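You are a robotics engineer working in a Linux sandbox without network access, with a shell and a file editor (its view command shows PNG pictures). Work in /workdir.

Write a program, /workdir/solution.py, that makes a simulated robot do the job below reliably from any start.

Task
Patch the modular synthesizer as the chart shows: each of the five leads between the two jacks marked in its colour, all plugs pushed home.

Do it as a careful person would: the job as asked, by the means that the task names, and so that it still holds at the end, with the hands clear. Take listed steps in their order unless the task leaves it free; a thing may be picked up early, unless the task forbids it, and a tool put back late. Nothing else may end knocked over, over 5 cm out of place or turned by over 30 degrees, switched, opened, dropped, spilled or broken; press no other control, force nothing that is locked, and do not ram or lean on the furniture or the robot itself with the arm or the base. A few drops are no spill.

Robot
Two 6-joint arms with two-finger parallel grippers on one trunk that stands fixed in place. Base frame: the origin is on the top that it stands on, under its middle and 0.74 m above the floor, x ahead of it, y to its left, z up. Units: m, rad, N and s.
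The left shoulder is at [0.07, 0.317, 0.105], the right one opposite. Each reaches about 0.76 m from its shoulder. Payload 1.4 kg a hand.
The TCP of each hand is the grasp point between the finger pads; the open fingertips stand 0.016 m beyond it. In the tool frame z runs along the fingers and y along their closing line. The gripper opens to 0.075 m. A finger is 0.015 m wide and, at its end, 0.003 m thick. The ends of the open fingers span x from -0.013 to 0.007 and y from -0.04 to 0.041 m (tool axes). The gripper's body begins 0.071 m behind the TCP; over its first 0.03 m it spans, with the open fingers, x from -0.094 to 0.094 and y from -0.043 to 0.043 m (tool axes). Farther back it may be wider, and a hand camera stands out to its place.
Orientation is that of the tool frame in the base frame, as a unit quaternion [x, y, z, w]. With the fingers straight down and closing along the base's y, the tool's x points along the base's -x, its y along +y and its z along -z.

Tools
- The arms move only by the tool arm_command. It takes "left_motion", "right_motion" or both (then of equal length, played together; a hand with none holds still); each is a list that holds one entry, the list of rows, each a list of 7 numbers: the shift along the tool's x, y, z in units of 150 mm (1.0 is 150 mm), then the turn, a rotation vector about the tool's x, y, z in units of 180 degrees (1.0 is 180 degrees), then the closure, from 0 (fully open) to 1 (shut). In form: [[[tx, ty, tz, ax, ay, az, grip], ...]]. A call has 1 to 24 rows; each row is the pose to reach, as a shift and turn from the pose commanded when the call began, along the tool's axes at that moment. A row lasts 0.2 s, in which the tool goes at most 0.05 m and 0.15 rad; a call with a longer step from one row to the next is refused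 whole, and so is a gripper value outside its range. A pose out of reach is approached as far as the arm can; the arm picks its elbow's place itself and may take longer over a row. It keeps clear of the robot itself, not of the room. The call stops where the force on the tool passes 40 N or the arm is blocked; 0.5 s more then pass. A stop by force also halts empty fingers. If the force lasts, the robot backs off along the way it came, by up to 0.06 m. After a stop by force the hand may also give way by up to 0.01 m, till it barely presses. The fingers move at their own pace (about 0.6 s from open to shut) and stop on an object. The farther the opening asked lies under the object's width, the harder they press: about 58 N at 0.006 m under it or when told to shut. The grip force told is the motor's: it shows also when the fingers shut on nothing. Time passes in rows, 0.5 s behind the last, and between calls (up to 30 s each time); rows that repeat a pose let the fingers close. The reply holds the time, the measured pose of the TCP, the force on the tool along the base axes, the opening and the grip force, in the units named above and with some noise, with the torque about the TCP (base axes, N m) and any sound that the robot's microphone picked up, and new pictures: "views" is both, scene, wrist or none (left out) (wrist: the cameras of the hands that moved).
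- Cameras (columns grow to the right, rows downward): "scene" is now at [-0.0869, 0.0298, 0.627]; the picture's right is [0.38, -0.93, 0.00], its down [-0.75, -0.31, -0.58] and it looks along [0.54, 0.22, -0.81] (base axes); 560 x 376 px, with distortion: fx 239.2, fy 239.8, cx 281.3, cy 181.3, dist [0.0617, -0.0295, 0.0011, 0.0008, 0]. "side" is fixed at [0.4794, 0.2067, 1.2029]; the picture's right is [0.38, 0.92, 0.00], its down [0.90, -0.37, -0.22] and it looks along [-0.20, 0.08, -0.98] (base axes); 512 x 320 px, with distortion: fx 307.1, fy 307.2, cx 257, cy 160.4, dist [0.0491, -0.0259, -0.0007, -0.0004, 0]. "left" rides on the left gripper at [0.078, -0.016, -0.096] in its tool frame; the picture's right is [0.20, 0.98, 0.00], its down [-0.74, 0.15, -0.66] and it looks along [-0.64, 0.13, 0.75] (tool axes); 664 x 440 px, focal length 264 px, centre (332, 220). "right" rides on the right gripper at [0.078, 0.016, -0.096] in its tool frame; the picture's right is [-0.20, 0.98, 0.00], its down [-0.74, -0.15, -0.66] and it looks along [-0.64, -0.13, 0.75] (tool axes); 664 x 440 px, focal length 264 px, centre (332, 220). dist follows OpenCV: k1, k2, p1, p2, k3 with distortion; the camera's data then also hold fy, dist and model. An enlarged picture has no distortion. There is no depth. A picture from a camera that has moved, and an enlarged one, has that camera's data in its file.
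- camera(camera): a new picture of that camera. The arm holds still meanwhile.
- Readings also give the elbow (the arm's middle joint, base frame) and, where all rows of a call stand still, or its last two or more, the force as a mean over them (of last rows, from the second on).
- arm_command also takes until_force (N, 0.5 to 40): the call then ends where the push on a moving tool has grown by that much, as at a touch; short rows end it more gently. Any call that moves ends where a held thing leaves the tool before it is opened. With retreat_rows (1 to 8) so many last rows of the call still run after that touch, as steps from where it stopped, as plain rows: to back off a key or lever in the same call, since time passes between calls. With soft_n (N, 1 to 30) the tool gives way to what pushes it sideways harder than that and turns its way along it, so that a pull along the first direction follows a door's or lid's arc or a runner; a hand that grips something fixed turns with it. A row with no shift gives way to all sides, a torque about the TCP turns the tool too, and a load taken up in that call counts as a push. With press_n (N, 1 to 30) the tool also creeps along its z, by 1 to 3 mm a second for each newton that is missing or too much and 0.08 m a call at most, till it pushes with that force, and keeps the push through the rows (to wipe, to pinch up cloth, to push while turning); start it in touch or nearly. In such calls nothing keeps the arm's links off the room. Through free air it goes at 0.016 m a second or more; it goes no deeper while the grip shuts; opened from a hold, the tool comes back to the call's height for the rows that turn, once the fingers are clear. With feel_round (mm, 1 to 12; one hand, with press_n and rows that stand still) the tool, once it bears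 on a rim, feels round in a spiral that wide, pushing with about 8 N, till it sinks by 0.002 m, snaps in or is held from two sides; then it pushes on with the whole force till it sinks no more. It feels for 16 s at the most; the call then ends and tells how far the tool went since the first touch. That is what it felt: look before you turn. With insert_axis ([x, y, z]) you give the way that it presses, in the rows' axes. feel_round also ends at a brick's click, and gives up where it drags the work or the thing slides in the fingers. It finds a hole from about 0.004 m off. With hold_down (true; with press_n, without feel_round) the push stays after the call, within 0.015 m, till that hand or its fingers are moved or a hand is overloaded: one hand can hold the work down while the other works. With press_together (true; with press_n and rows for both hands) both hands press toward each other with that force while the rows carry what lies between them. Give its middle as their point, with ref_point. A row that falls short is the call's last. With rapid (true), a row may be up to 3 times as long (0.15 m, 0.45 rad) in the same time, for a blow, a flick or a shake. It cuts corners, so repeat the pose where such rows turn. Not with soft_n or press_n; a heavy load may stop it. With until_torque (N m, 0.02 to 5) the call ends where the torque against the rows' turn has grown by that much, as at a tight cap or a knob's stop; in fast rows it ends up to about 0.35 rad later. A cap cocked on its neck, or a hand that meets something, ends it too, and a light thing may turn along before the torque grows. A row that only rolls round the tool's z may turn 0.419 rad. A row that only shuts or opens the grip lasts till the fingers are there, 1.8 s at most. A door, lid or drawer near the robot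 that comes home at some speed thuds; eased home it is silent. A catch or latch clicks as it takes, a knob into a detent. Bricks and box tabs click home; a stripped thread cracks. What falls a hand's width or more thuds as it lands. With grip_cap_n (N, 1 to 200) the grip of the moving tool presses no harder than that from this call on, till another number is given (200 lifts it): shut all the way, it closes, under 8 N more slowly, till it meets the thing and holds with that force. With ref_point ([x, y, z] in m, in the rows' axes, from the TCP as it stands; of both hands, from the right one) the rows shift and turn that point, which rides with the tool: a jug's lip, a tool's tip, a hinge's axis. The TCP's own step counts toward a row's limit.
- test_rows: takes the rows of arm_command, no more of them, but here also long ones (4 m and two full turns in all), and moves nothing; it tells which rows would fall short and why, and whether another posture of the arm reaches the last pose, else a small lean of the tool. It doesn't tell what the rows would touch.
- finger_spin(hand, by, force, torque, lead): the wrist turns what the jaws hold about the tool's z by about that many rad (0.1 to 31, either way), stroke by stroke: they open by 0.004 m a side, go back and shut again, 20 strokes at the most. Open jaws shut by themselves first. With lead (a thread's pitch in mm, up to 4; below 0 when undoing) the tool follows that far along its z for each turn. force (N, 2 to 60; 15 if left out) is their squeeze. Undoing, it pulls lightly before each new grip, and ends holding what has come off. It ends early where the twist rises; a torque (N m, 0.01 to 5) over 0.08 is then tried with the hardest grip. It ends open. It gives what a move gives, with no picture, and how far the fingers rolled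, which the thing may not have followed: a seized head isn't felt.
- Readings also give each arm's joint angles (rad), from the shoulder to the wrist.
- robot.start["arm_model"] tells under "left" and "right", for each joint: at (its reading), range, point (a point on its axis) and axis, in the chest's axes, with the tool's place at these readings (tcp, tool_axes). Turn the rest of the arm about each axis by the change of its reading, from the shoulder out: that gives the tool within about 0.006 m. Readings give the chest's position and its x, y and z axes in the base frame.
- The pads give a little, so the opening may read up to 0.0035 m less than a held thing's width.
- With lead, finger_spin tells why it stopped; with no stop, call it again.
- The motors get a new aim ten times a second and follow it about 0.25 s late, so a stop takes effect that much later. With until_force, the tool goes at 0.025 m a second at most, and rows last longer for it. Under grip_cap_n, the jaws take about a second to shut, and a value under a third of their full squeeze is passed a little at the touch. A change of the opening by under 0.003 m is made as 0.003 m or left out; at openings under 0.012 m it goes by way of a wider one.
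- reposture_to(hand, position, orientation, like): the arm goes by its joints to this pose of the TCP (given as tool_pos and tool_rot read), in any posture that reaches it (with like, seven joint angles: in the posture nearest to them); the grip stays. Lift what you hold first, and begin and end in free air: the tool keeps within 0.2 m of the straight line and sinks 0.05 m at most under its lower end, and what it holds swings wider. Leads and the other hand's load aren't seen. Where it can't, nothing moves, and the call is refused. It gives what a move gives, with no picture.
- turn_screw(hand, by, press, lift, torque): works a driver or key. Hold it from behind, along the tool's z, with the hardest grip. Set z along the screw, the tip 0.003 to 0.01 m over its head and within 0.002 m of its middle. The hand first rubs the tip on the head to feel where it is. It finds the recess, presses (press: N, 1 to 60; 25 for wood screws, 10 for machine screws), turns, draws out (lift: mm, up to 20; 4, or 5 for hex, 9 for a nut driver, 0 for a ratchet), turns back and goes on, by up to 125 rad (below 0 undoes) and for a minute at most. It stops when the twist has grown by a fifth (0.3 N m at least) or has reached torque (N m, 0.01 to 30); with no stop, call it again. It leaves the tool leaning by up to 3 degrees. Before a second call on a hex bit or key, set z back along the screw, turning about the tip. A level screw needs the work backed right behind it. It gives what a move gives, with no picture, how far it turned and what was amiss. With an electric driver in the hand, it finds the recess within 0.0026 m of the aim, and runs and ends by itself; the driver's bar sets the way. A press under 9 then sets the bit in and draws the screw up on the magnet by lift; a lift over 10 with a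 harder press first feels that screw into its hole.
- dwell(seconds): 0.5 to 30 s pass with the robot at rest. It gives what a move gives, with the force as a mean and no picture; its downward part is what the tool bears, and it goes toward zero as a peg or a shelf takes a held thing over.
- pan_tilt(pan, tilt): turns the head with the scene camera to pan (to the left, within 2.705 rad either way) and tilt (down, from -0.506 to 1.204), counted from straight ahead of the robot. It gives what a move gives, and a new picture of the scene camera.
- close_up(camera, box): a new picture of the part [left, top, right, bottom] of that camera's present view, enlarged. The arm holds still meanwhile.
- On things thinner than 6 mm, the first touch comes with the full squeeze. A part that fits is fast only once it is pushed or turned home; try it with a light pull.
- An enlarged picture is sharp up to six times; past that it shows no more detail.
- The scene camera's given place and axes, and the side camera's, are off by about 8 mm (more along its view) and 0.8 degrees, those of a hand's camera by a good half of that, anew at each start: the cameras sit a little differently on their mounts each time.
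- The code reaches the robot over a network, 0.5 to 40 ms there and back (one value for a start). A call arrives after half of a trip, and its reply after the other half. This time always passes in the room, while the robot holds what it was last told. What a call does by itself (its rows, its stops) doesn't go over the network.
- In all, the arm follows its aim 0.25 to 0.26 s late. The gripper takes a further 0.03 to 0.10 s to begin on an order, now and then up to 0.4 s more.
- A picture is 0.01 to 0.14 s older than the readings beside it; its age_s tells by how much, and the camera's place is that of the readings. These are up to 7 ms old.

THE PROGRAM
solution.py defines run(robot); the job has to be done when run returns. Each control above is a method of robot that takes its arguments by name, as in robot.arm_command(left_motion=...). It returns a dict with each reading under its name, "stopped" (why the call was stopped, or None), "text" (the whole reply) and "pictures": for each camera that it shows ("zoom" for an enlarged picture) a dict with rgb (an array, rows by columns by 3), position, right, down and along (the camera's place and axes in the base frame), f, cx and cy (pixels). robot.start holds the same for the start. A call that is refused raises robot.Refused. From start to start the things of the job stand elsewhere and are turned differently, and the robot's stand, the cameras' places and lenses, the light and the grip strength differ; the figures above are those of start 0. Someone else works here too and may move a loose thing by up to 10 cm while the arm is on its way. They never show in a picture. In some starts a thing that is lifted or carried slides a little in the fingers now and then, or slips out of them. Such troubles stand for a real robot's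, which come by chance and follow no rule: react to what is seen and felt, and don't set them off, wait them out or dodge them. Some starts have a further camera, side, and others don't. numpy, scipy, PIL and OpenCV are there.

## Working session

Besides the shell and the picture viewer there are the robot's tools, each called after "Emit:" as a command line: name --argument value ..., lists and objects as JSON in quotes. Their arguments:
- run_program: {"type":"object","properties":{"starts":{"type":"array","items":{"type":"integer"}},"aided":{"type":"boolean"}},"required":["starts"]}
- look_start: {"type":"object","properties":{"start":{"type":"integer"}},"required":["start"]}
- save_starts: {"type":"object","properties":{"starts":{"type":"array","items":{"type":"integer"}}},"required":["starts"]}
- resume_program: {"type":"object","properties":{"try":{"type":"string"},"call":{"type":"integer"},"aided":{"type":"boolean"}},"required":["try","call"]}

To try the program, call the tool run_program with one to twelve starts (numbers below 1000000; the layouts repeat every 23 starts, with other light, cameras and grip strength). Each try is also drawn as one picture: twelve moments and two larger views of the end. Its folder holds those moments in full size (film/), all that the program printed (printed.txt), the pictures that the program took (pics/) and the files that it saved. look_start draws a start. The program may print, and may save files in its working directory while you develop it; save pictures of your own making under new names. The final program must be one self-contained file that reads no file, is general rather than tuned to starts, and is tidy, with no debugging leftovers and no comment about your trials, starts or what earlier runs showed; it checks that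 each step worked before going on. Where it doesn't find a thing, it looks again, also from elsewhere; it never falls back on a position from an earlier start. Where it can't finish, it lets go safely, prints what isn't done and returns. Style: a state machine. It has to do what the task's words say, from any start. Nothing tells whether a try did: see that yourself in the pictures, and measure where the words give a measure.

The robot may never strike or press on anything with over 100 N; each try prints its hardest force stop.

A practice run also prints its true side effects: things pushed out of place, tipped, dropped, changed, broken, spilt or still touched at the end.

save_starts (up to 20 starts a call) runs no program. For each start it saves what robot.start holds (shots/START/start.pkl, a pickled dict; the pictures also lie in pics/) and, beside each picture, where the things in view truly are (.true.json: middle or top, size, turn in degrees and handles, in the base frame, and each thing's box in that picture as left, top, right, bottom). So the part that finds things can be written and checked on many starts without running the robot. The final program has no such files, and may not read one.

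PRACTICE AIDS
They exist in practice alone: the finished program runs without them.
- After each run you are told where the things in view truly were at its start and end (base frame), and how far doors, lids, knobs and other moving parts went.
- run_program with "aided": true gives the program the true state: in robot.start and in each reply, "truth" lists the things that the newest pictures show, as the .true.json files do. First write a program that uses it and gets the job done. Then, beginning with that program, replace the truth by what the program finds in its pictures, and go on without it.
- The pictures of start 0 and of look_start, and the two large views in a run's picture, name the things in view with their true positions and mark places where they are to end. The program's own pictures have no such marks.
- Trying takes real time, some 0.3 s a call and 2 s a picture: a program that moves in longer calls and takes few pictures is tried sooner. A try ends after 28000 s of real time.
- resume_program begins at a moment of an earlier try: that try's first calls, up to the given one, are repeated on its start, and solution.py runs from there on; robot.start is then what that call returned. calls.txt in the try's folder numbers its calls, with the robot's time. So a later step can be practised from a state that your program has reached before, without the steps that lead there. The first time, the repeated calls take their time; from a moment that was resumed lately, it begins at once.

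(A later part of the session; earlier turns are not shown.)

```bash
cd /workdir && cat src/h_job.py | head -520
```

```text
# ------------------------------------------------------------------ the job

ORDER = ["yellow", "purple", "green", "blue", "red"]
HOME_RISE, SNAG_LAG, STUCK_LAG, CLEAR_HEIGHT = 0.0017, 0.012, 0.013, 0.21
MOST_STEPS, MOST_HITCHES, MOST_SETBACKS = 1500, 12, 40
# The least opening that the fingers read when they have shut on each part of a lead.
THINNEST = {PINCH_AT: 0.0100, CORD_AT: 0.0006, SHAFT_AT: 0.0024}
# A plug that lies farther out than this may swing off the table when its lead is taken by the other end.
BRINK = 0.37
# Places round the synthesizer to look at, in the panel's frame.
SPOTS = [(0.14, 0.34), (0.06, 0.23), (0.06, -0.23), (0.12, -0.40), (0.2, 0.48), (-0.1, 0.28), (-0.1, -0.28)]
# Ways out from under a cord: a move towards the camera's side (m), a lean that way and a turn (degrees).
SHEDS = [(0.10, 25, 0), (-0.10, -35, 0), (0.03, 10, 70), (0.03, 10, -70), (-0.06, -35, 50), (-0.06, -35, -50)]


def post(arm, direction, reach, height, tilt):
    """A pose with the hand stretched out from its arm's foot, tipped outwards by `tilt` degrees."""
    return Pose(arm.kin.base + reach * heading(direction) + UP * height, hand_rot(direction + np.pi, -np.radians(tilt)))


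def plumb_line(arm, heights):
    """The poses within reach at these heights over the arm's aim."""
    return [pose for pose in (arm.kin.eased(arm.aim.shifted(UP * height)) for height in heights) if pose]


class Job:
    """The state machine. Each state is a method that returns the next state, or None at the end."""

    def __init__(self, robot):
        self.robot, self.head = robot, Head(robot)
        self.left, self.right = Arm(robot, "left"), Arm(robot, "right")
        self.room = Room([self.left, self.right])
        self.rest = {self.left: post(self.left, 1.52, 0.36, 0.18, 17), self.right: post(self.right, -0.26, 0.22, 0.22, 20)}
        self.marked, self.whereabouts, self.home = {}, {}, set()
        self.hitches, self.tries, self.presses, self.setbacks, self.snags = Counter(), Counter(), Counter(), 0, 0
        self.clutter, self.eyes, self.shunned_rots, self.shunned_spots = np.zeros((0, 3)), [], [], []
        self.arm, self.pinch_at = self.left, PINCH_AT
        self.colour = self.jack = self.grip = self.held = self.cord = None
        self.panel = self.head_panel = self.stance = self.outwards = None
        self.depth, self.farther = 0.0, np.zeros(3)
        self.sighted, self.in_doubt, self.inspected = False, False, True

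    # -- helpers

    def attempt(self, step, most):
        """Count a try at a step for the present plug."""
        self.tries[step] += 1
        if self.tries[step] > most:
            raise Hitch(f"too many tries to {step}")

    def holding(self):
        return self.arm.jaws == 0 and THINNEST[self.pinch_at] < self.arm.opening < 0.0165

    def check_hold(self):
        if not self.holding():
            raise Hitch("the plug has slipped")

    def seated_ends(self):
        return [jack for jack in self.marked[self.colour] if jack in self.room.seated]

    def cord_in_front(self):
        """Whether the cord has to lie on the camera's side; behind the fingers, one that runs sideways jams the swing."""
        return bool(self.seated_ends() or self.tries["jammed"])

    def proceed(self, arm, path):
        """Follow a path in stretches, the shortest among the cords; back off where something holds the hand back."""
        laden = self.held is not None and arm is self.arm
        path, k = [arm.aim] + path, 1
        while k < len(path):
            free = takewhile(lambda pose: not self.room.may_hook(arm, pose), path[k - 1:k + (3 if laden else 8)])
            end = k + max(len(list(free)) - 1, 1)
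            arm.follow(path[k:end], step=0.045, turn=0.145)
            if np.linalg.norm(arm.pose.p - arm.aim.p) > SNAG_LAG:
                arm.follow(path[max(k - 3, 0):end][::-1], step=0.045, turn=0.145)
                arm.settle()
                raise Snag(arm)
            if laden:
                self.cord = self.cord.moved(arm.aim)
                self.check_hold()
            k = end

    def travel(self, arm, goal):
        laden = self.held is not None and arm is self.arm
        path = goal and self.room.route(arm, goal, *((self.held, self.cord) if laden else ()))[0]
        if not path:
            raise Hitch("no way there")
        self.proceed(arm, path)
        if np.linalg.norm(arm.pose.p - goal.p) > 0.025:
            raise Hitch("the arm did not get there")

    def make_way(self, arm):
        """Take the other arm out of this one's way."""
        if arm is self.left and np.linalg.norm(self.right.aim.p - self.rest[self.right].p) > 0.03:
            self.travel(self.right, self.rest[self.right])
        if arm is self.right and (self.left.aim.p[1] < 0.25 or self.left.aim.p[2] < 0.15):
            self.travel(self.left, post(self.left, 0.3, 0.24, 0.27, 30))

    def go_to_rest(self):
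        for arm in (self.right, self.left):
            self.travel(arm, self.rest[arm])

    def pinch(self, grip, steps):
        """From just above a grip, go along the fingers till their tips bear, at most `steps` beyond it, and shut them."""
        arm, ahead = grip.arm, grip.arm.pose.R[:, 2]
        arm.shift(ahead * (LOW + 0.004 * bool(steps)), step=0.008)
        for _ in range(steps):
            if arm.lag(ahead) > 0.0045:
                break
            arm.shift(ahead * 0.003)
        if steps or arm.lag(ahead) > 0.0045:
            preload = 0.0025 + (grip.opening / 2 - grip.radius) * abs(arm.pose.R[2, 1])
            arm.shift(ahead * (preload - arm.lag(ahead)))
        self.pinch_at = grip.at
        arm.set_jaws(0.0, hold=2, grip_cap_n=200)

    def meet_case(self, pivot, wanted):
        """Push the lightly held plug on till its tip is felt or seen to bear on the case; tells the swing from there."""
        arm, before = self.left, self.held
        arm.go(pivot.pose(0, 0.003), step=0.008)
        for _ in range(4):
            if arm.lag(pivot.push) > 0.005 or not self.holding():
                break
            self.held = copy(before)
            with suppress(Hitch):
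                self.measure_held()
            if self.held.score > 0.65 and pivot.sign * (pitch_in_hand(before) - pitch_in_hand(self.held)) > 0.12:
                break
            self.held = before
            arm.shift(pivot.push * 0.009, step=0.005)
        ahead = (arm.pose.out(self.held.tip) - pivot.spot) @ pivot.push
        return Pivot(self.held, wanted, (pivot.spot + ahead * pivot.push) * [1, 1, 0], pivot.push, pivot.leans[0], pivot.sign)

    def swing(self, pivot, wanted):
        """Push the lightly held plug through its swing, as far as it goes with ease."""
        arm, beyond = self.left, 0.004
        for shares in ((0.1, 0.2, 0.3), (0.4, 0.5), (0.6, 0.7), (0.8, 0.9), (1.0,)):
            self.check_hold()
            self.held = plug_in_hand(self.colour, wanted + 0.1 * pivot.sign, pivot.pinch, pivot.length)
            if shares[0] > 0.1 and arm.lag(pivot.push) > STUCK_LAG:
                return
            arm.follow([pivot.pose(share, beyond) for share in shares], step=0.007, turn=0.06)
        expected = self.held
        for _ in range(3):
            self.measure_held()
            short = pivot.sign * (pitch_in_hand(self.held) - wanted)
            if short < 0.06 or arm.lag(pivot.push) > STUCK_LAG + 0.004 * (short < 0.3):
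                return
            arm.shift(pivot.push * min(short * pivot.length, 0.012), step=0.005)
            self.held = expected

    def push(self, rest, sunk, force):
        """Push the held plug down its jack, `sunk` below the command `rest`; tells how far below that it is then."""
        return self.left.bear(rest, self.held.middle, -self.panel.R[:, 2], sunk, force)

    def feed(self, force):
        """Ease the command back to where the held plug is; if its tip seems to be in the jack, after a push."""
        arm, down = self.left, -self.panel.R[:, 2]
        rest = arm.aim.shifted(-down * arm.lag(down, self.held.middle))
        if self.tip_over_jack()[2] < -0.003:
            self.push(rest, self.push(rest, 0.002, force), 1.0)
        else:
            arm.go(rest, step=0.004)

    def measure_held(self):
        """See how the plug sits in the hand; where a cord or a shadow hides it, it is taken to sit as it did just before.

        `farther` corrects its distance from the camera, where a picture tells least.
        """
        arm = self.left
        self.check_hold()
        view = arm.look(arm.pose.out(self.held.point(0.040)), 3.6)
        view.pose = arm.mount
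        held = held_plug(view, self.held.shifted(-self.farther))
        if self.held.score > 0.6 and held.score < (0.4 if held.axis @ self.held.axis > 0.85 else 0.7):
            self.held.score -= 0.1
        elif held.score < 0.4:
            raise Hitch("no plug seen in the hand")
        else:
            self.held = held.shifted(self.farther)

    def measure_panel(self, reach=0.0):
        """Find the panel in the left hand's picture; `reach` is how far it may be from where it was seen last.

        Gives the picture, and whether it showed the panel.
        """
        view, jacks = self.left.look(), self.room.free_jacks()
        plugs = [(jack, self.room.seated[jack]) for jack in self.home]
        guess = search_panel(view, self.panel, jacks, reach, 0.15, plugs) if reach else self.panel
        panel, seen = fit_panel(view, guess, jacks, 0.1 if reach else 0.02, plugs)
        if seen:
            self.panel = panel
        elif reach:
            raise Hitch("the jacks are not seen")
        return view, bool(seen)

    def room_near(self, arm, place):
        """The room as a hand sees it, if the case is near a place and in its sight."""
        room, jacks = self.room, self.room.free_jacks()
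        if room.case_distance(place) > 0.06:
            return room
        view = arm.look()
        panel, seen = fit_panel(view, search_panel(view, room.panel, jacks, 0.02, 0.05), jacks, 0.04)
        return room.as_seen(panel) if len(seen) > 3 and np.linalg.norm(panel.into(place) - room.panel.into(place)) < 0.028 else room

    def tip_over_jack(self):
        return self.panel.into(self.left.pose.out(self.held.tip)) - jack_place(self.jack)

    def has_entered(self):
        """Look whether the held plug's tip is down in its jack, and note it if so."""
        self.measure_panel()
        *aside, height = self.tip_over_jack()
        if height < -0.0055 and np.hypot(*aside) < 0.008:
            self.room.seated[self.jack], self.depth = self.colour, -height
        return self.jack in self.room.seated

    def choose_grip(self, plugs, room, view=None):
        """Choose a plug, a hand and a grip, to put it in or else to move it; tells whether there is any.

        With the `view` from over the present grip, the choice heeds what lies round the plug and stays near that grip.
        """
        best, detour, present = (np.inf, None), 1.0 + self.tries["move the plug"], view and self.grip
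        colours = [colour for colour in ORDER if colour != self.colour or not self.seated_ends()]
        ways = [(self.left, PINCH_AT, True, 0.0)]
        ways += [(arm, at, False, detour + 1.2 * (at != PINCH_AT)) for at in RADIUS_AT for arm in room.arms]
        for plug in plugs:
            around = room.as_seen(room.panel.shifted(room.intrusion(plug)))
            litter = litter_round(view, plug, colours) if view else ()
            risk = 2 * (1 - plug.score) + 3 * any(other.middle[0] > max(plug.middle[0], BRINK) for other in plugs)
            for arm, at, to_insert, extra in ways:
                for gaps, narrow in pad_gaps(at):
                    grip = Grip(arm, plug, at, gaps, to_insert)
                    cost = risk + extra + narrow + 0.6 * self.tries[arm.side, at]
                    cost += 0.3 * bool(present and (arm, at) != (present.arm, present.at))
                    if cost < best[0]:
                        effort, grip.pose = best_grip(around, grip, 3.0 * self.cord_in_front(),
                                                      present.pose.R if present and arm is present.arm else None,
                                                      self.shunned_rots, litter, best[0] - cost)
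                        best = (cost + effort, grip) if grip.pose else best
        if best[1]:
            self.grip, self.whereabouts[self.colour] = best[1], best[1].plug.middle
        return bool(best[1])

    def choose_cord(self, cords):
        """Choose a grip on one of these caught cords, another at each try, and the way to draw it; tells whether there is any."""
        panel, turn = self.room.panel, self.presses[self.jack] - 1
        for k in range(turn, turn + len(cords)):
            point, way, side = cords[k % len(cords)]
            lead = Plug(None, point + (CORD_AT - BARREL_MIDDLE) * way, way).moved(panel)
            self.grip = Grip(self.left, lead, CORD_AT, pad_gaps(CORD_AT)[0][0], False)
            _, self.grip.pose = best_grip(self.room, self.grip, present=self.left.pose.R)
            if self.grip.pose:
                self.outwards = panel.R @ unit((side + 0.3 * way) * [1, 1, 0] + 0.6 * UP)
                return True
        return False

    def views(self):
        """Pictures of the table, first of where the present lead is likely to be, each with the area that it shows."""
        room, likely = self.room, self.whereabouts.get(self.colour)
        right_side = room.panel.out([0.06, -0.33, -PANEL_Z])
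        if likely is None or room.panel.into(likely)[1] < -CASE_Y:
            self.make_way(self.left)
            yield self.head.look(right_side, 0.26), right_side, 0.32
        spots = [room.panel.out([x, y, -PANEL_Z]) for x, y in SPOTS]
        if likely is not None:
            spots = [likely, likely] + sorted(spots, key=lambda spot: np.linalg.norm(spot - likely))
        for spot in spots:
            arm = self.left if self.left.kin.radius(spot) < self.right.kin.radius(spot) + 0.1 else self.right
            self.make_way(arm)
            pose = lookout(room, arm, spot, self.eyes)
            if pose:
                self.travel(arm, pose)
                self.eyes.append(pose.out(arm.mount.p))
                yield arm.look(spot, 1.1), spot, 0.2
        self.go_to_rest()
        for centre, radius in ((room.panel.p, 0.2), (right_side, 0.3)):
            yield self.head.look(centre, radius), centre, radius + 0.05

    # -- states

    def survey(self):
        """Find the synthesizer and read the chart; if that fails, with the left arm elsewhere and in a wider view."""
        self.go_to_rest()
        for aside, radius in ((0.0, 0.26), (0.0, 0.36), (0.13, 0.3), (-0.13, 0.3)):
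            view, guess = self.head.look([0.28, 0.26 + aside, 0.09], radius), Pose([0.21, 0.26 + aside, PANEL_Z], np.eye(3))
            panel, seen = fit_panel(view, search_panel(view, guess, JACKS, 0.13, 0.25), JACKS, 0.01)
            reading = read_chart(view, panel) if len(seen) >= 13 else None
            if reading:
                lift = UP * (PANEL_Z - panel.p[2])
                self.head_panel, self.room.panel = panel, Pose(panel.p + lift, exp_rot(UP * bearing(panel.R[:, 0])))
                self.room.chart, self.marked = reading[0].shifted(lift), reading[1]
                return self.choose_lead
            self.travel(self.left, post(self.left, 1.75, 0.42, 0.14, 20))
        return self.finish

    def choose_lead(self):
        if not self.marked:
            return self.survey
        self.tries.clear()
        leads = [colour for colour in ORDER
                 if self.hitches[colour] < MOST_HITCHES and not self.home.issuperset(self.marked[colour])]
        if self.in_doubt or not leads and not self.inspected:
            return self.inspect
        if not leads:
            return self.finish
        self.colour, self.inspected = min(leads, key=lambda colour: self.hitches[colour] // 5), False
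        self.jack = next((jack for jack in self.seated_ends() if jack not in self.home), None)
        return self.revisit if self.jack else self.search

    def search(self):
        self.attempt("find the plug", 6)
        for view, centre, half in self.views():
            if self.choose_grip(self.room.loose_plugs(view, self.colour, centre, half)[:2], self.room):
                self.clutter = self.room.clutter(view, self.colour)
                return self.approach
        self.hitches[self.colour] += 2
        raise Hitch("no plug found that can be taken")

    def approach(self):
        """Come over the plug, and choose the grip anew by what the hand sees there."""
        self.attempt("reach the plug", 10)
        before, place = self.grip, self.grip.plug.middle
        arm = self.arm = before.arm
        self.make_way(arm)
        arm.jaws = WORK_OPENING
        self.travel(arm, hover_pose(arm, before.pose))
        view = arm.look(place, 1.5)
        arm.calibrate(view)
        plugs = self.room.loose_plugs(view, self.colour, place, 0.09, before.plug)[:2]
        if not (plugs and self.choose_grip(plugs, self.room_near(arm, plugs[0].middle), view)):
            self.shunned_rots.append(before.pose.R)
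            return self.search
        return self.close_in if self.grip.is_near(before) else self.approach

    def close_in(self):
        """Come down to just over the plug, and look once more."""
        arm, plug = self.arm, self.grip.plug
        arm.jaws = self.grip.opening
        arm.go(backed(self.grip.pose, LOW))
        plugs = self.room.loose_plugs(arm.look(plug.middle, 2.0), self.colour, plug.middle, 0.04, plug)
        misses = [np.linalg.norm(seen.middle - plug.middle) + 0.02 * np.linalg.norm(seen.axis - plug.axis) for seen in plugs]
        if plugs and min(misses) < 0.02:
            self.grip = self.grip.renewed(self.room, plugs[np.argmin(misses)])
        elif plugs and plugs[0].score > plug.score - 0.1 and self.choose_grip(plugs[:1], self.room):
            arm.go(hover_pose(arm, arm.aim.shifted(LOW * arm.aim.R[:, 2])))
            return self.approach
        arm.go(backed(self.grip.pose, LOW))
        arm.go(arm.corrected(backed(self.grip.pose, LOW)))
        return self.take

    def take(self):
        arm, grip, self.snags, self.farther = self.arm, self.grip, 0, np.zeros(3)
        way_up = [backed(grip.pose, LOW), hover_pose(arm, grip.pose)]
        self.pinch(grip, min(2 * self.tries[arm.side, grip.at], 4) if grip.afloat(self.room) else 5)
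        if not self.holding():
            self.tries[arm.side, grip.at] += 1
            self.shunned_rots.append(grip.pose.R)
            arm.set_jaws(max(grip.opening, arm.opening + 0.006))
            arm.follow(way_up)
            return self.approach
        self.held = plug_in_hand(self.colour, pitch_in_hand(grip.plug.moved(grip.pose.inverse())), PINCH, grip.at)
        seated, self.shunned_rots = self.seated_ends(), []
        end = self.room.jack_point(seated[0], PLUG_LENGTH - SHAFT_LENGTH) if seated else grip.plug.point(0.15)
        self.cord = Cord(arm.kin, arm.aim, end, bool(seated), wrap(bearing(-grip.plug.axis) - bearing(end - arm.aim.p)))
        self.proceed(arm, way_up)
        return self.choose_jack if grip.to_insert else self.lay_down

    def lay_down(self):
        """Put the held plug on the table, where the left hand can take it afresh."""
        self.attempt("move the plug", 4)
        arm = self.arm
        drop = best_drop(self.room, arm, self.held, self.cord, self.clutter, self.cord_in_front())
        if drop is None:
            raise Hitch("no place to lay the plug")
        plug = self.held.moved(drop)
        self.travel(arm, hover_pose(arm, drop))
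        self.whereabouts[self.colour] = plug.middle
        arm.follow([backed(drop, LOW), drop], step=0.012)
        arm.set_jaws(WORK_OPENING)
        self.held = None
        arm.follow([backed(drop, LOW), hover_pose(arm, drop)])
        if self.in_doubt:
            return self.lift_clear
        self.make_way(self.left)
        plug = Plug(self.colour, plug.middle * [1, 1, 0] + UP * BARREL_RADIUS, heading(bearing(plug.axis)), 1.0)
        return self.approach if self.choose_grip([plug], self.room) else self.search

    def choose_jack(self):
        """The first plug of a lead goes where it leaves the second one near the case, with cord to spare."""
        side = np.sign(self.room.panel.into(self.grip.plug.middle)[1])
        free = [jack for jack in self.marked[self.colour] if jack not in self.room.seated]
        self.jack = min(free, key=lambda jack: abs(CASE_Y - side * jack_place(jack)[1] - 0.11))
        self.measure_held()
        return self.turn_plug

    def turn_plug(self):
        """Swing the plug in the fingers, against a side of the case, till it points along them."""
        arm, room, swings = self.left, self.room, self.tries["turn the plug"]
        inwards = -heading(arm.kin.outward(room.jack_point(self.jack)))
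        panel = self.panel if self.tries["meet the jack"] else room.panel.shifted(0.008 * inwards)
        wanted = np.radians(np.interp(arm.kin.radius(panel.out(jack_place(self.jack))), [0.09, 0.145], [0, 7]))
        if -0.25 < pitch_in_hand(self.held) < 0.5:
            ideal = plug_in_hand(self.colour, wanted, pinch_on(self.held), np.linalg.norm(self.held.tip - pinch_on(self.held)))
            cost, self.stance = best_stance(room, arm, panel, self.held, self.cord, self.jack)
            if cost < best_stance(room, arm, panel, ideal, self.cord, self.jack)[0] + 0.4 * (swings + 1):
                return self.carry
        if swings > self.tries["jammed"] and pitch_in_hand(self.held) > 0.4:
            self.tries["jammed"] = swings
            return self.lay_down
        self.attempt("turn the plug", 5)
        pivot = best_pivot(room, arm, self.held, self.cord, wanted, self.clutter, self.shunned_spots)
        if pivot is None:
            raise Hitch("no room to turn the plug")
        self.travel(arm, pivot.pose(0, -0.022))
        arm.set_jaws(0.0, grip_cap_n=2)
        with suppress(Hitch):
            self.swing(self.meet_case(pivot, wanted), wanted)
        arm.set_jaws(0.0, hold=1, grip_cap_n=200)
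        arm.shift(-pivot.push * (arm.lag(pivot.push) + 0.025), step=0.015)
        self.measure_held()
        if pitch_in_hand(self.held) < -0.25:
            self.shunned_spots.append(pivot.spot)
        return self.turn_plug

    def carry(self):
        arm, room = self.left, self.room
        self.panel, height = room.panel, 0.06 if room.seated else 0.035
        self.travel(arm, arm.kin.eased(upright_pose(room.panel, self.held, self.stance, self.jack, height), 0.03))
        arm.go(entry_pose(arm, room.panel, self.held, self.stance, self.jack, 0.02)[0], step=0.015)
        return self.take_aim

    def take_aim(self):
        """Over the jack, see where the plug sits in the hand and where the panel lies under it."""
        self.attempt("meet the jack", 5)
        arm, pitch = self.left, pitch_in_hand(self.held)
        self.measure_held()
        self.measure_panel(0.025)
        tipped = max(entry_pose(arm, self.panel, self.held, self.stance, self.jack, h)[1] for h in (0.004, -ENTRY_DEPTH))
        if abs(pitch_in_hand(self.held) - pitch) > 0.14 or tipped > MOST_TIPPED:
            self.proceed(arm, plumb_line(arm, (0.02, 0.04)))
            return self.turn_plug
        return self.align

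    def align(self):
        """Bring the tip just over the jack, by the hand's camera."""
        arm, arm.snapped = self.left, False
        for height in (0.012, 0.008) + (0.0055,) * 5:
            arm.go(arm.corrected(entry_pose(arm, self.panel, self.held, self.stance, self.jack, height)[0]))
            touching = arm.lag(-UP) > 0.007
            if height < 0.006 or touching:
                self.measure_panel()
                miss = np.hypot(*self.tip_over_jack()[:2])
                if miss < 0.0008 or touching:
                    break
        return self.enter if miss < 0.0025 else self.back_off

    def enter(self):
        """Feed the tip into the jack, as far as it goes with a light push."""
        arm = self.left
        arm.go(arm.corrected(entry_pose(arm, self.panel, self.held, self.stance, self.jack, -ENTRY_DEPTH)[0]), step=0.003)
        self.feed(ENTRY_FORCE)
        if self.has_entered():
            return self.check
        height, eye = self.tip_over_jack()[2], self.panel.into(arm.pose.out(arm.mount.p))[2]
        if abs(height) < 0.0055:
            change = (self.held.tip - arm.mount.p) * height / (eye - height)
            self.held, self.farther = self.held.shifted(change), self.farther + change
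        return self.feel

    def feel(self):
        """Let the tip, which bears on the jack's rim, feel round for the hole."""
        arm = self.left
        with suppress(Hitch):
            arm.go(arm.aim, hold=2, press_n=ENTRY_FORCE, feel_round=4 + self.tries["meet the jack"],
                   insert_axis=[float(v) for v in -self.panel.R[:, 2] @ arm.aim.R])
        arm.settle()
        self.feed(1.5 * ENTRY_FORCE)
        return self.check if self.has_entered() else self.back_off

    def back_off(self):
        """Lift the tip off the panel for a new try; if it does not come up, it is in the jack after all."""
        arm, start = self.left, self.left.pose
        arm.go(start.shifted(0.006 * self.panel.R[:, 2]), step=0.004)
        if arm.lag(UP) > 0.0045 and np.hypot(*self.tip_over_jack()[:2]) < 0.005:
            arm.go(start)
            self.room.seated[self.jack], self.depth = self.colour, 0.009
            return self.check
        arm.follow([start.shifted(0.012 * self.panel.R[:, 2]),
                    entry_pose(arm, self.panel, self.held, self.stance, self.jack, 0.02)[0]], step=0.008)
        return self.take_aim

    def revisit(self):
        """Come down over a plug that stands in its jack but is not home."""
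        arm, room = self.left, self.room
        self.arm, self.pinch_at, self.panel, self.depth, arm.snapped = arm, PINCH_AT, room.panel, ENTRY_DEPTH, False
        facings = arm.kin.outward(room.jack_point(self.jack)) + np.radians(np.arange(75, 286, 15))
        holds = press_holds(room, arm, room.panel, self.colour, facings, self.jack)
        if not holds:
            raise Hitch("the jack is out of reach")
        _, hold, R = min(holds, key=lambda option: option[0] + shunning(option[2], self.shunned_rots))
        self.shunned_rots.append(R)
        self.make_way(arm)
        arm.jaws = REGRIP_OPENING
        self.travel(arm, arm.kin.eased(upright_pose(room.panel, hold, R, self.jack, 0.06), 0.03))
        arm.go(entry_pose(arm, room.panel, hold, R, self.jack, 0.03)[0], step=0.015)
        self.measure_panel(0.025)
        arm.go(arm.corrected(entry_pose(arm, self.panel, hold, R, self.jack, 0.0)[0]), step=0.008)
        self.held = hold
        return self.check

    def check(self):
        """Open the fingers, so that the plug stands free in its jack, and see whether it is home."""
        arm = self.left
        arm.set_jaws(REGRIP_OPENING + 0.002)
        view, seen = self.measure_panel()
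        plug = standing_plug(view, self.colour, self.panel, self.jack)
        self.sighted = seen and plug.score > 0.4
        if self.sighted:
            self.depth = min(SHAFT_LENGTH - plug.rise, SHAFT_LENGTH)
```

```bash
cd /workdir && sed -n 520,720p src/h_job.py
```

```text
            self.depth = min(SHAFT_LENGTH - plug.rise, SHAFT_LENGTH)
        if arm.snapped and not (self.sighted and plug.rise > 2 * HOME_RISE) \
                or self.sighted and plug.rise < HOME_RISE and self.presses[self.jack] > 1:
            return self.withdraw
        if self.tries["press the plug home"] and self.depth > SHAFT_LENGTH - 0.008 \
                and self.choose_cord(caught_cords(view, self.panel, self.jack)):
            return self.free_cord
        return self.regrip

    def free_cord(self):
        """Draw out the cord that is caught under the standing plug's barrel and keeps it from going home."""
        arm, self.held = self.left, None
        self.hitches[self.colour] += 1
        self.proceed(arm, plumb_line(arm, (0.02, 0.04)))
        self.travel(arm, hover_pose(arm, self.grip.pose))
        self.panel = self.room.panel
        self.measure_panel(0.025)
        low = backed(self.panel * self.room.panel.inverse() * self.grip.pose, LOW)
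        arm.go(arm.corrected(low), step=0.015)
        arm.go(arm.corrected(low))
        self.pinch(self.grip, 4)
        if self.holding():
            rest, drawn = arm.pose.shifted(0.002 * UP), 0.0
            for force in np.arange(2.0, CORD_FORCE + 1, 2.0):
                drawn = max(arm.bear(rest, PINCH, self.outwards, drawn, force), 0.0)
                if drawn > 0.015:
                    break
            arm.go(Pose(arm.pose.p + 0.006 * UP, rest.R), step=0.008, turn=0.06)
        arm.set_jaws(REGRIP_OPENING)
        return self.lift_clear

    def regrip(self):
        """Take the standing plug anew, so that the fingers do not jam it in the jack."""
        arm, room = self.left, self.room
        self.attempt("press the plug home", 5)
        facings = bearing(arm.pose.R[:, 0]) + np.radians(np.arange(-24, 25, 8))
        holds = [(cost + turn_between(R, arm.pose.R), hold, R)
                 for cost, hold, R in press_holds(room, arm, self.panel, self.colour, facings, self.jack)]
        if not holds:
            raise Hitch("no room to press the plug")
        holds.sort(key=lambda option: option[0])
        for _, hold, R in holds[:12] + holds[:1]:
            if arm.reaches([pressing_pose(arm, self.panel, hold, R, self.jack, SHAFT_LENGTH, FULL_FORCE)]):
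                break
        self.held = hold
        target = upright_pose(self.panel, hold, R, self.jack, -min(self.depth + 0.004 * self.tries["missed"], SHAFT_LENGTH))
        arm.go(arm.corrected(target), step=0.006, turn=0.06)
        arm.go(arm.corrected(target))
        arm.set_jaws(0.0, hold=2)
        if self.holding():
            return self.press
        if self.depth == SHAFT_LENGTH and not self.sighted:
            del room.seated[self.jack]
            raise Hitch("the plug has left the jack")
        self.depth = SHAFT_LENGTH
        self.tries["missed"] += 1
        return self.check

    def press(self):
        """Push straight down the jack, harder and harder, till the plug snaps home."""
        arm, arm.snapped = self.left, False
        rest, sunk, force = arm.aim, 0.0, ENTRY_FORCE
        self.presses[self.jack] += 1
        with suppress(Hitch):
            for _ in range(16):
                before, done = sunk, arm.snapped
                sunk = self.push(rest, sunk + 0.002, force)
                spare = MOST_FORCE - max(force, arm.force)
                if done or spare < 1.5 and sunk - before < 0.001 or self.depth + sunk > SHAFT_LENGTH + 0.008:
                    break
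                force = max(force, 18.0) if arm.snapped else force + min(5.0 * (sunk - before < 0.003), spare / 2 + 0.5)
            sunk = self.push(rest, sunk, 2.0)
        self.depth = min(self.depth + sunk, SHAFT_LENGTH)
        return self.check

    def withdraw(self):
        """Note the plug as home, and where the panel lies as the left arm reckons it."""
        room, level = self.room, least_rot(self.panel.R[:, 2], UP)
        place = self.left.pose.p + level @ (self.panel.p - self.left.pose.p)
        shift, turn = (place - room.panel.p) * [1, 1, 0], bearing(room.panel.R.T @ self.panel.R[:, 0])
        share = 1.0 if abs(turn) > 0.04 or np.linalg.norm(shift) > 0.012 else 1.8 / (1 + len(room.seated))
        panel = Pose(room.panel.p + share * shift, exp_rot(UP * share * turn) @ room.panel.R)
        room.panel, room.chart = panel, room.chart if self.home else panel * room.panel.inverse() * room.chart
        self.home.add(self.jack)
        self.held, self.setbacks, self.eyes, self.shunned_spots = None, 0, [], []
        side = np.sign(room.panel.into(self.whereabouts.get(self.colour, room.panel.p))[1])
        self.whereabouts[self.colour] = room.panel.out([0.07, side * (CASE_Y + 0.07), -PANEL_Z])
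        return self.lift_clear

    def lift_clear(self):
        """Raise the empty hand over the cords."""
        self.proceed(self.arm, plumb_line(self.arm, np.arange(0.02, CLEAR_HEIGHT + 0.01 - self.arm.aim.p[2], 0.02)))
        return self.choose_lead

    def shed(self):
        """Slip the hand out from under a cord that lies over it: sink, tip and move aside."""
        arm = self.arm
        ahead, lean, turn = SHEDS[self.snags % len(SHEDS)]
        self.snags += 1
        start, facing = arm.kin.eased(arm.aim, 0.0) or arm.pose, bearing(arm.aim.R[:, 0])
        for share in (1.0, 0.7, 0.4):
            place = (start.p + share * ahead * heading(facing)) * [1, 1, 0] + 0.145 * UP
            goal = arm.kin.eased(Pose(place, hand_rot(facing + share * np.radians(turn), share * np.radians(lean))))
            if goal and self.room.clearance(arm, goal, arm.jaws) > 0.005:
                self.proceed(arm, arm.kin.sweep([start, goal]))
                break
        return self.lift_clear

    def recover(self):
        """After a hitch: lay a held plug on the table or, failing that, on what is below it; open the fingers."""
        arm, self.pinch_at = self.arm, CORD_AT
        if self.held is not None and self.holding() and self.jack not in self.room.seated:
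            self.tries["recover"] += 1
            if self.tries["recover"] == 1:
                self.tries["move the plug"] = 0
                arm.set_jaws(0.0, grip_cap_n=200)
                self.proceed(arm, plumb_line(arm, (0.015, 0.03)))
                return self.lay_down
            if self.tries["recover"] == 2:
                self.proceed(arm, list(takewhile(lambda pose: self.room.clearance(arm, pose, 0.014, self.held) > 0.002,
                                                 plumb_line(arm, -np.arange(0.01, 0.3, 0.01)))))
        if self.held is not None:
            self.whereabouts[self.colour], self.held = arm.pose.p * [1, 1, 0], None
        arm.set_jaws(WORK_OPENING, grip_cap_n=200)
        return self.lift_clear

    def inspect(self):
        """With the arms out of the way, see whether the synthesizer has moved and how the plugs sit."""
        room = self.room
        self.go_to_rest()
        self.in_doubt, self.inspected = False, True
        view = self.head.look(room.panel.p + 0.02 * UP, 0.18)
        panel, rings = fit_panel(view, search_panel(view, self.head_panel, room.free_jacks(), 0.1, 0.2), JACKS, 0.01)
        if len(rings.keys() & room.free_jacks()) < 0.6 * len(room.free_jacks()):
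            return self.choose_lead
        shift, turn = (panel.p - self.head_panel.p) * [1, 1, 0], bearing(self.head_panel.R.T @ panel.R[:, 0])
        if np.linalg.norm(shift) > 0.007 or abs(turn) > 0.04:
            self.head_panel, room.panel = panel, Pose(room.panel.p + shift, exp_rot(UP * turn) @ room.panel.R)
        for colour, jack in ((colour, jack) for colour in ORDER for jack in self.marked[colour]):
            plug, bare = standing_plug(view, colour, panel, jack), rings.get(jack, 0) > 0.85
            if bare and plug.score < 0.4:
                room.seated.pop(jack, None)
                self.home.discard(jack)
            elif plug.score > 0.6 and not bare:
                room.seated[jack] = colour
                if plug.rise > 2 * HOME_RISE:
                    self.home.discard(jack)
        return self.choose_lead

    def finish(self):
        self.go_to_rest()
        return None

    def after(self, trouble):
        """The state that follows a hitch."""
        self.setbacks, self.in_doubt = self.setbacks + 1, bool(self.marked)
        if self.setbacks > MOST_SETBACKS and self.held is None:
            return None
        if isinstance(trouble, Snag) and self.held is None:
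            self.arm = trouble.args[0]
            if self.room.seated and self.arm is self.left:
                return self.shed
        self.hitches[self.colour] += 1
        return self.recover

    def report(self):
        if not self.marked:
            print("Not done: the synthesizer or its chart was not found, so no lead is patched.")
        for colour, jacks in self.marked.items():
            missing = sum(jack not in self.home for jack in jacks)
            if missing:
                print(f"Not done: {missing} of the {colour} lead's two plugs not home.")


def run(robot):
    job = Job(robot)
    state, steps = job.survey, 0
    while state is not None:
        steps += 1
        if steps == MOST_STEPS:
            job.hitches.update(dict.fromkeys(ORDER, MOST_HITCHES))
        try:
            state = state()
        except (Hitch, robot.Refused, ValueError, cv2.error) as trouble:
            state = job.after(trouble)
    job.report()
```

```bash
cd /workdir && cat src/g_plan.py
```

```text
# ------------------------------------------------------------------ choosing grips and places

WORK_OPENING, REGRIP_OPENING, HOVER, LOW = 0.033, 0.024, 0.065, 0.022
MOST_PITCH, LAST_SLANT, MOST_TIPPED = np.radians([104, 14, 13])
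ENTRY_DEPTH, ENTRY_FORCE, FULL_FORCE, MOST_FORCE, CORD_FORCE = 0.012, 9.0, 30.0, 37.0, 12.0


def cheapest(options):
    return min(options, key=lambda option: option[0])


def tightness(gap):
    """The cost of coming near to things."""
    return 40 * np.maximum(0.015 - gap, 0)


def shunning(rots, shunned):
    """The cost of orientations that are like those which did not work."""
    return 0.5 * sum(turn_between(rots, R) < 0.4 for R in shunned)


def backed(pose, distance):
    """The pose drawn back along the fingers."""
    return pose.shifted(-distance * pose.R[:, 2])


class Grip:
    """How the hand of `arm` takes a plug, `at` a distance behind its tip; `gaps` are those to the two open pads.

    With `to_insert`, the plug is to be swung along the fingers and put in; otherwise it is only to be moved.
    """

    def __init__(self, arm, plug, at, gaps, to_insert, pose=None):
        self.arm, self.plug, self.at, self.gaps, self.to_insert, self.pose = arm, plug, at, gaps, to_insert, pose
        self.point, self.radius = plug.point(at), RADIUS_AT[at]
        self.opening = 2 * self.radius + sum(gaps)

    def afloat(self, room):
        """Whether the lead hangs so high there that the fingers need not go down to what is under it."""
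        return self.point[2] - room.level_at(self.point) > (0.022 if abs(self.plug.axis[2]) > 0.35 else 0.04)

    def places(self, room, rots):
        """For each orientation, the tool's place with the lead between the pads and, unless it is afloat, the fingertips down."""
        places = self.point - rots @ (PINCH + [0, (self.gaps[0] - self.gaps[1]) / 2, 0])
        if self.afloat(room):
            return places + 0.004 * rots[:, :, 2]
        corners = [(FINGER_END[k] + [0, self.radius + 0.001, 0]) * [1, side, 1] for k in range(3) for side in (-1, 1)]
        sunk = max(room.level_at(self.point), self.point[2] - 0.011) - places[:, 2] - (rots[:, 2] @ np.transpose(corners)).min(axis=1)
        return places - (sunk / np.maximum(-rots[:, 2, 2], 0.5))[:, None] * rots[:, :, 2]

    def renewed(self, room, plug):
        """The same grip on the plug as it is seen now."""
        grip = Grip(self.arm, plug, self.at, self.gaps, self.to_insert)
        grip.pose = Pose(grip.places(room, self.pose.R[None])[0], self.pose.R)
        return grip

    def is_near(self, other):
        return self.arm is other.arm and turn_between(self.pose.R, other.pose.R) < 0.6 \
            and np.linalg.norm(self.pose.p - other.pose.p) < 0.06

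    def litter_cost(self, litter, rots):
        """The cost of other leads' parts that lie under the fingers or between them."""
        x, y = (rots[:, :, k] @ (litter - self.point).T for k in (0, 1))
        low, high = self.radius + np.array(self.gaps) + 0.004
        return np.minimum(0.06 * np.sum((np.abs(x) < 0.012) & (y > -low) & (y < high), axis=1), 4.0)


def pad_gaps(at):
    """The ways to open the fingers round a part of a lead, each with its cost: wide, narrow, or close on one side."""
    wide = WORK_OPENING / 2 - RADIUS_AT[at]
    return [((wide, wide), 0.0), ((0.005, 0.005), 0.4), ((0.0015, 0.009), 0.7), ((0.009, 0.0015), 0.7)]


def hover_pose(arm, pose):
    """From where a grip's pose is approached: back along the fingers, tipped as far as the reach demands."""
    return arm.kin.eased(backed(pose, HOVER)) or backed(pose, LOW)


def grip_room(room, arm, pose, opening):
    """The least gap on the way down to a grip's pose."""
    if arm.kin.slack(pose) < 0.04 or arm.kin.slack(backed(pose, LOW)) < 0.02:
        return -1.0
    gap = room.clearance(arm, pose, opening, touching=True)
    if gap < 0:
        return gap
    return min(gap, *(room.clearance(arm, *stage, touching=True) for stage in
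                      ((pose, 0.004), (backed(pose, LOW), opening), (hover_pose(arm, pose), opening))))


GRIP_ROTS = np.array([exp_rot(heading(facing) * roll) @ hand_rot(facing, lean)
                      for facing in np.radians(np.arange(0, 360, 8)) for lean in np.radians(np.arange(-40, 31, 8))
                      for roll in np.radians(np.arange(-32, 33, 8))])


def best_grip(room, grip, forwards=0.0, present=None, shunned=(), litter=(), limit=np.inf):
    """The cost and tool pose of the best way to make a grip, if there is one that costs less than `limit`.

    `forwards` is the cost of having the tip of a plug to insert on the camera's side. The hand's orientation
    stays near the `present` one and away from those `shunned`, and the fingers keep off the `litter`.
    """
    arm, axis = grip.arm, grip.plug.axis
    rots = exp_rot(UP * bearing(axis)) @ GRIP_ROTS
    x, y, z = (axis @ rots).T
    skew, pitch, roll = np.abs(np.arcsin(np.clip(y, -1, 1))), np.arctan2(x, z), np.abs(np.arcsin(rots[:, 2, 1]))
    end_on = np.abs(rots @ unit(backed(Pose(PINCH, np.eye(3)), -2 * LOW).p - arm.mount.p) @ axis)
    costs = 1.0 * skew + 2.5 * skew ** 2 + (0.4 if grip.afloat(room) else 1.0) * (1.2 * roll + 2 * roll ** 2) \
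        + 0.3 * np.abs(np.arcsin(rots[:, 2, 0])) + 12 * np.maximum(end_on - 0.87, 0) + np.where(skew > 0.55, np.inf, 0)
    if grip.to_insert:
        costs += 0.6 * np.maximum(np.abs(pitch) - 1.25, 0) + 0.2 * (pitch < -0.2) + forwards * (pitch > 0.4) \
            + np.where(np.abs(pitch) > MOST_PITCH, np.inf, 0)
    if present is not None:
        costs += 0.3 * turn_between(rots, present)
    costs += shunning(rots, shunned)
    rots, costs = rots[costs < limit], costs[costs < limit]
    if len(litter):
        costs += grip.litter_cost(litter, rots)
    places, (spheres, radii) = grip.places(room, rots), hand_spheres(arm, Pose(0 * UP, np.eye(3)), grip.opening)
    points = places[:, None] + np.swapaxes(rots @ spheres.T, 1, 2)
    gaps = (np.minimum(room.distance(points), room.case_distance(points) + BRUSH * (radii < 0.006)) - radii)
    gaps = gaps[:, 8 * bool(room.level_at(grip.point)):].min(axis=1)
    bounds, best = costs + np.where(gaps > 0, tightness(gaps), np.inf), (limit, None)
    for k in np.argsort(bounds):
        if bounds[k] >= best[0]:
            break
        pose = Pose(places[k], rots[k])
        gap = grip_room(room, arm, pose, grip.opening)
        if gap > 0:
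            best = cheapest([best, (costs[k] + tightness(gap) + 2 * max(0.12 - arm.kin.slack(backed(pose, LOW)), 0), pose)])
    return best


def best_drop(room, arm, held, cord, clutter, outwards):
    """The tool pose that lays a held plug on the table, at a free place that the left hand reaches with ease.

    With `outwards`, the plug points away from that arm, whose hand can then take it with the cord on the camera's side.
    """
    left, now = room.arms[0], held.moved(arm.pose)
    places, rots = [], []
    for x in np.arange(-0.06, 0.13, 0.02):
        for y in np.outer([-1, 1], CASE_Y + np.arange(0.06, 0.19, 0.02)).ravel():
            place = room.panel.out([x, y, -PANEL_Z])
            cost = 1.5 * np.linalg.norm(place - now.middle) + 2 * (abs(y) - CASE_Y) \
                + 8 * max(abs(left.kin.radius(place) - 0.31) - 0.05, 0)
            cost += 20 * cord.fixed * max(np.linalg.norm(place - cord.end) - 0.7 * CORD_LENGTH, 0)
            if len(clutter):
                cost += 20 * max(0.055 - np.linalg.norm(clutter - place, axis=1).min(), 0)
            places.append((cost, place))
    for facing in bearing(arm.pose.R[:, 0]) + np.radians(np.arange(0, 360, 15)):
        for lean in np.radians(np.arange(-40, 31, 10)):
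            R = hand_rot(facing, lean)
            rots.append((0.35 * turn_between(R, arm.pose.R) + 1.5 * abs((R @ held.axis)[2]), R))
    costs = np.add.outer([cost for cost, _ in places], [cost for cost, _ in rots])
    pointing = np.array([bearing(R @ held.axis) for _, R in rots])
    for row, (_, place) in zip(costs, places):
        row += 0.6 * cord.fixed * np.abs(wrap(pointing - bearing(place - cord.end))) \
            + 3 * outwards * np.maximum(np.abs(wrap(pointing - left.kin.outward(place))) - 1.5, 0)
    best = (np.inf, None)
    for i, j in zip(*np.unravel_index(np.argsort(costs, axis=None)[:6000], costs.shape)):
        if costs[i, j] >= best[0]:
            break
        R = rots[j][1]
        drop = Pose(places[i][1] - R @ held.middle, R)
        lowest = min(drop.out([held.tip, held.point(PLUG_LENGTH)])[:, 2].min() - 0.003, -BARREL_RADIUS,
                     drop.out(FINGER_END)[:, 2].min() - 0.001)
        drop = drop.shifted(-UP * lowest)
        gap = grip_room(room, arm, drop, WORK_OPENING) - BRUSH
        if gap > 0.003:
            ends = drop.out([held.tip, held.point(PLUG_LENGTH + 0.02)])
            cost = costs[i, j] + 30 * max(0.012 - gap, 0) + 30 * max(0.025 - room.case_distance(ends).min(), 0) \
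                + 20 * cord.moved(drop).strain(held)
            best = cheapest([best, (cost, drop)])
    return best[1]


def lookout(room, arm, spot, earlier):
    """A pose with a clear view of the table round a spot, from elsewhere than the `earlier` eyes."""
    around = spot * [1, 1, 0] + grid(*[np.linspace(-0.08, 0.08, 7)] * 2).reshape(-1, 3)
    around = around[room.case_distance(around) > 0.005]
    sight, options = arm.mount.R @ unit([0, -0.2, 1]), []
    for facing, lean, distance in product(np.radians(np.arange(0, 360, 15)), np.radians(np.arange(-36, 37, 12)), (0.26, 0.33)):
        R = hand_rot(facing, lean)
        eye = spot - distance * R @ sight
        pose = Pose(eye - R @ arm.mount.p, R)
        cost = 2 * (1 + (R @ sight)[2]) + distance + 0.5 * np.linalg.norm(pose.p - arm.aim.p) \
            + 0.1 * abs(arm.kin.facing(pose) - arm.kin.facing(arm.aim)) + 5 * max(0.12 - pose.p[2], 0) \
            + sum(8 * max(0.12 - np.linalg.norm(eye - other), 0) for other in earlier)
        options.append((cost + 3 * (1 - room.in_sight(eye, around, 0).sum() / max(len(around), 1)), pose))
    for _, pose in sorted(options, key=lambda option: option[0]):
        if arm.kin.slack(pose) > 0.1 and room.clearance(arm, pose, arm.jaws) > 0.025 \
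                and room.cord_distance(hand_spheres(arm, pose, arm.jaws)[0]).min() > 0.01:
            return pose
    return None


class Pivot:
    """A swing of a lightly held plug about its tip, which bears on a side of the case, till it is nearly upright.

    The hand pushes along `push`. Slants of the plug and leans of the fingers are counted towards it.
    """

    def __init__(self, held, wanted, spot, push, first_lean, sign=None):
        self.pinch, self.push = pinch_on(held), push
        self.length = np.linalg.norm(held.tip - self.pinch)
        self.spot = spot + UP * np.clip(0.082 - self.length, 0.031, 0.042)
        self.sign = sign or np.sign(pitch_in_hand(held) - wanted)
        self.leans = first_lean, LAST_SLANT - self.sign * wanted
        self.slant = self.sign * pitch_in_hand(held) + first_lean

    def pose(self, share, beyond=0.0):
        """The tool pose after a share of the swing, pushed on by `beyond`."""
        slant = np.interp(share, [0, 0.8], [max(self.slant, LAST_SLANT), LAST_SLANT])
        R = hand_rot(bearing(self.sign * self.push), self.sign * np.interp(share, [0.4, 1], self.leans))
        pinch = self.spot + self.length * (UP * np.cos(slant) - self.push * np.sin(slant))
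        return Pose(pinch + beyond * self.push - R @ self.pinch, R)


def best_pivot(room, arm, held, cord, wanted, clutter, shunned):
    """The best way to swing a held plug to the pitch `wanted`, off the `shunned` spots; None if there is no room for it."""
    faces = [([x, side * (CASE_Y + 0.003)], [0, -side], 2 * abs(x - 0.04)) for side in (-1, 1) for x in np.arange(-0.04, 0.11, 0.02)]
    faces += [([CASE_X[0] - 0.003, y], [1, 0], 0.8 - 0.5 * cord.fixed) for y in np.outer([-1, 1], [0.10, 0.12, 0.135]).ravel()]
    options = []
    for (place, inwards, cost), skew, lean in product(faces, np.radians(np.arange(-36, 37, 9)), np.radians(np.arange(-30, 21, 10))):
        pivot = Pivot(held, wanted, room.panel.out([*place, -PANEL_Z]), exp_rot(UP * skew) @ room.panel.R @ [*inwards, 0], lean)
        start = pivot.pose(0, -0.022)
        trailing = cord.moved(start)
        if LAST_SLANT < pivot.slant < 1.5 and trailing.strain(held) < 0.025:
            cost += 1.2 * max(pivot.slant - 0.95, 0) + 0.5 * abs(lean - pivot.leans[1]) + 0.5 * abs(skew) + skew ** 2 \
                + 2 * np.linalg.norm(start.p - arm.pose.p) + 25 * trailing.strain(held) + 0.15 * max(abs(trailing.winding) - np.pi, 0)
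            cost += 0.5 * sum(np.linalg.norm((spot - pivot.spot)[:2]) < 0.03 for spot in shunned)
            cost += 0.6 * np.any(np.linalg.norm((clutter - pivot.spot + 0.02 * pivot.push)[:, :2], axis=1) < 0.03)
            options.append((cost, pivot))
    best = (np.inf, None)
    for cost, pivot in sorted(options, key=lambda option: option[0]):
        if cost >= best[0]:
            break
        slack = min(arm.kin.slack(pivot.pose(*at)) for at in ((0, -0.022), (0, 0.015), (1, 0.02), (1, -0.03)))
        if slack > 0.03:
            gap = min(room.clearance(arm, pivot.pose(*at), 0.014) + extra
                      for *at, extra in ((0, -0.022, 0), (0, 0, 0), (0.4, 0, 0.004), (1, 0, 0.008)))
            if gap > 0:
                best = cheapest([best, (cost + 60 * max(0.014 - gap, 0) + 3 * max(0.1 - slack, 0), pivot)])
    return best[1]


def upright_pose(panel, held, R, jack, height):
    """The tool pose nearest to `R` that holds the plug square to the panel, its tip at a height over a jack."""
    R = least_rot(R @ held.axis, -panel.R[:, 2]) @ R
    return Pose(panel.out(jack_place(jack) + UP * height) - R @ held.tip, R)


def entry_pose(arm, panel, held, R, jack, height):
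    """The upright pose, tipped about the plug's tip as little as the reach demands, and by what angle."""
    pose = upright_pose(panel, held, R, jack, height)
    tip, hinge = pose.out(held.tip), np.cross(heading(arm.kin.outward(pose.out(arm.kin.wrist))), UP)
    for angle in np.radians(sorted(np.arange(-7, 36), key=abs)):
        R = exp_rot(hinge * angle) @ pose.R
        if arm.kin.slack(Pose(tip - R @ held.tip, R)) > 0.02:
            return Pose(tip - R @ held.tip, R), abs(angle)
    return pose, np.inf


def pressing_pose(arm, panel, held, R, jack, depth, force):
    """The command that pushes the held plug straight down a jack, in which it is `depth` deep."""
    return arm.kin.loaded(upright_pose(panel, held, R, jack, -depth), held.middle, -force * panel.R[:, 2])


def press_holds(room, arm, panel, colour, facings, jack):
    """Ways to hold a plug that stands in a jack for pressing it home, as (cost, plug in the hand, orientation).

    `panel` is where the arm reckons the panel to be.
    """
    holds = []
    for facing, pitch in product(facings, np.radians(np.arange(-24, 25, 4))):
        hold = plug_in_hand(colour, pitch, PINCH + [0.001, 0, 0], PINCH_AT + 0.002)
        pose = upright_pose(panel, hold, hand_rot(facing, -pitch), jack, -SHAFT_LENGTH)
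        gap = room.as_seen(panel).clearance(arm, pose, REGRIP_OPENING, ignore=jack, reach=-0.1)
        if gap > 0:
            slack = min(arm.kin.slack(pressing_pose(arm, panel, hold, pose.R, jack, SHAFT_LENGTH, FULL_FORCE)),
                        arm.kin.slack(pose.shifted((SHAFT_LENGTH - ENTRY_DEPTH) * UP)) + 0.05)
            cost = 0.8 * abs(pitch) + 60 * max(0.01 - gap, 0) + 6 * max(0.15 - slack, 0) + 20 * max(0.02 - slack, 0)
            holds.append((cost, hold, pose.R))
    return holds


def best_stance(room, arm, panel, held, cord, jack):
    """The cost and orientation of the hand's best stance for putting the held plug into a jack of the panel."""
    options = []
    for facing in arm.kin.outward(room.jack_point(jack)) + np.radians(np.arange(75, 286, 7)):
        R = hand_rot(facing, -pitch_in_hand(held))
        (above, tipped), (entered, bent) = (entry_pose(arm, panel, held, R, jack, h) for h in (0.004, -ENTRY_DEPTH))
        gap = min(room.as_seen(panel).clearance(arm, pose, REGRIP_OPENING) for pose in (above, entered))
        if gap > 0 and max(tipped, bent) < MOST_TIPPED:
            slack = arm.kin.slack(arm.kin.loaded(entered, held.middle, -ENTRY_FORCE * UP))
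            cost = 60 * max(0.012 - gap, 0) + 4 * max(0.12 - slack, 0) + 3 * tipped + 8 * bent
            trailing = cord.moved(above)
            options.append((cost + 0.15 * abs(trailing.winding) + 25 * trailing.strain(held), facing, R))
    best = (np.inf, None)
    for cost, facing, R in sorted(options, key=lambda option: option[0])[:10]:
        holds = press_holds(room, arm, panel, held.colour, [facing], jack) if cost < best[0] else []
        if holds:
            best = cheapest([best, (cost + cheapest(holds)[0], R)])
    return best
```

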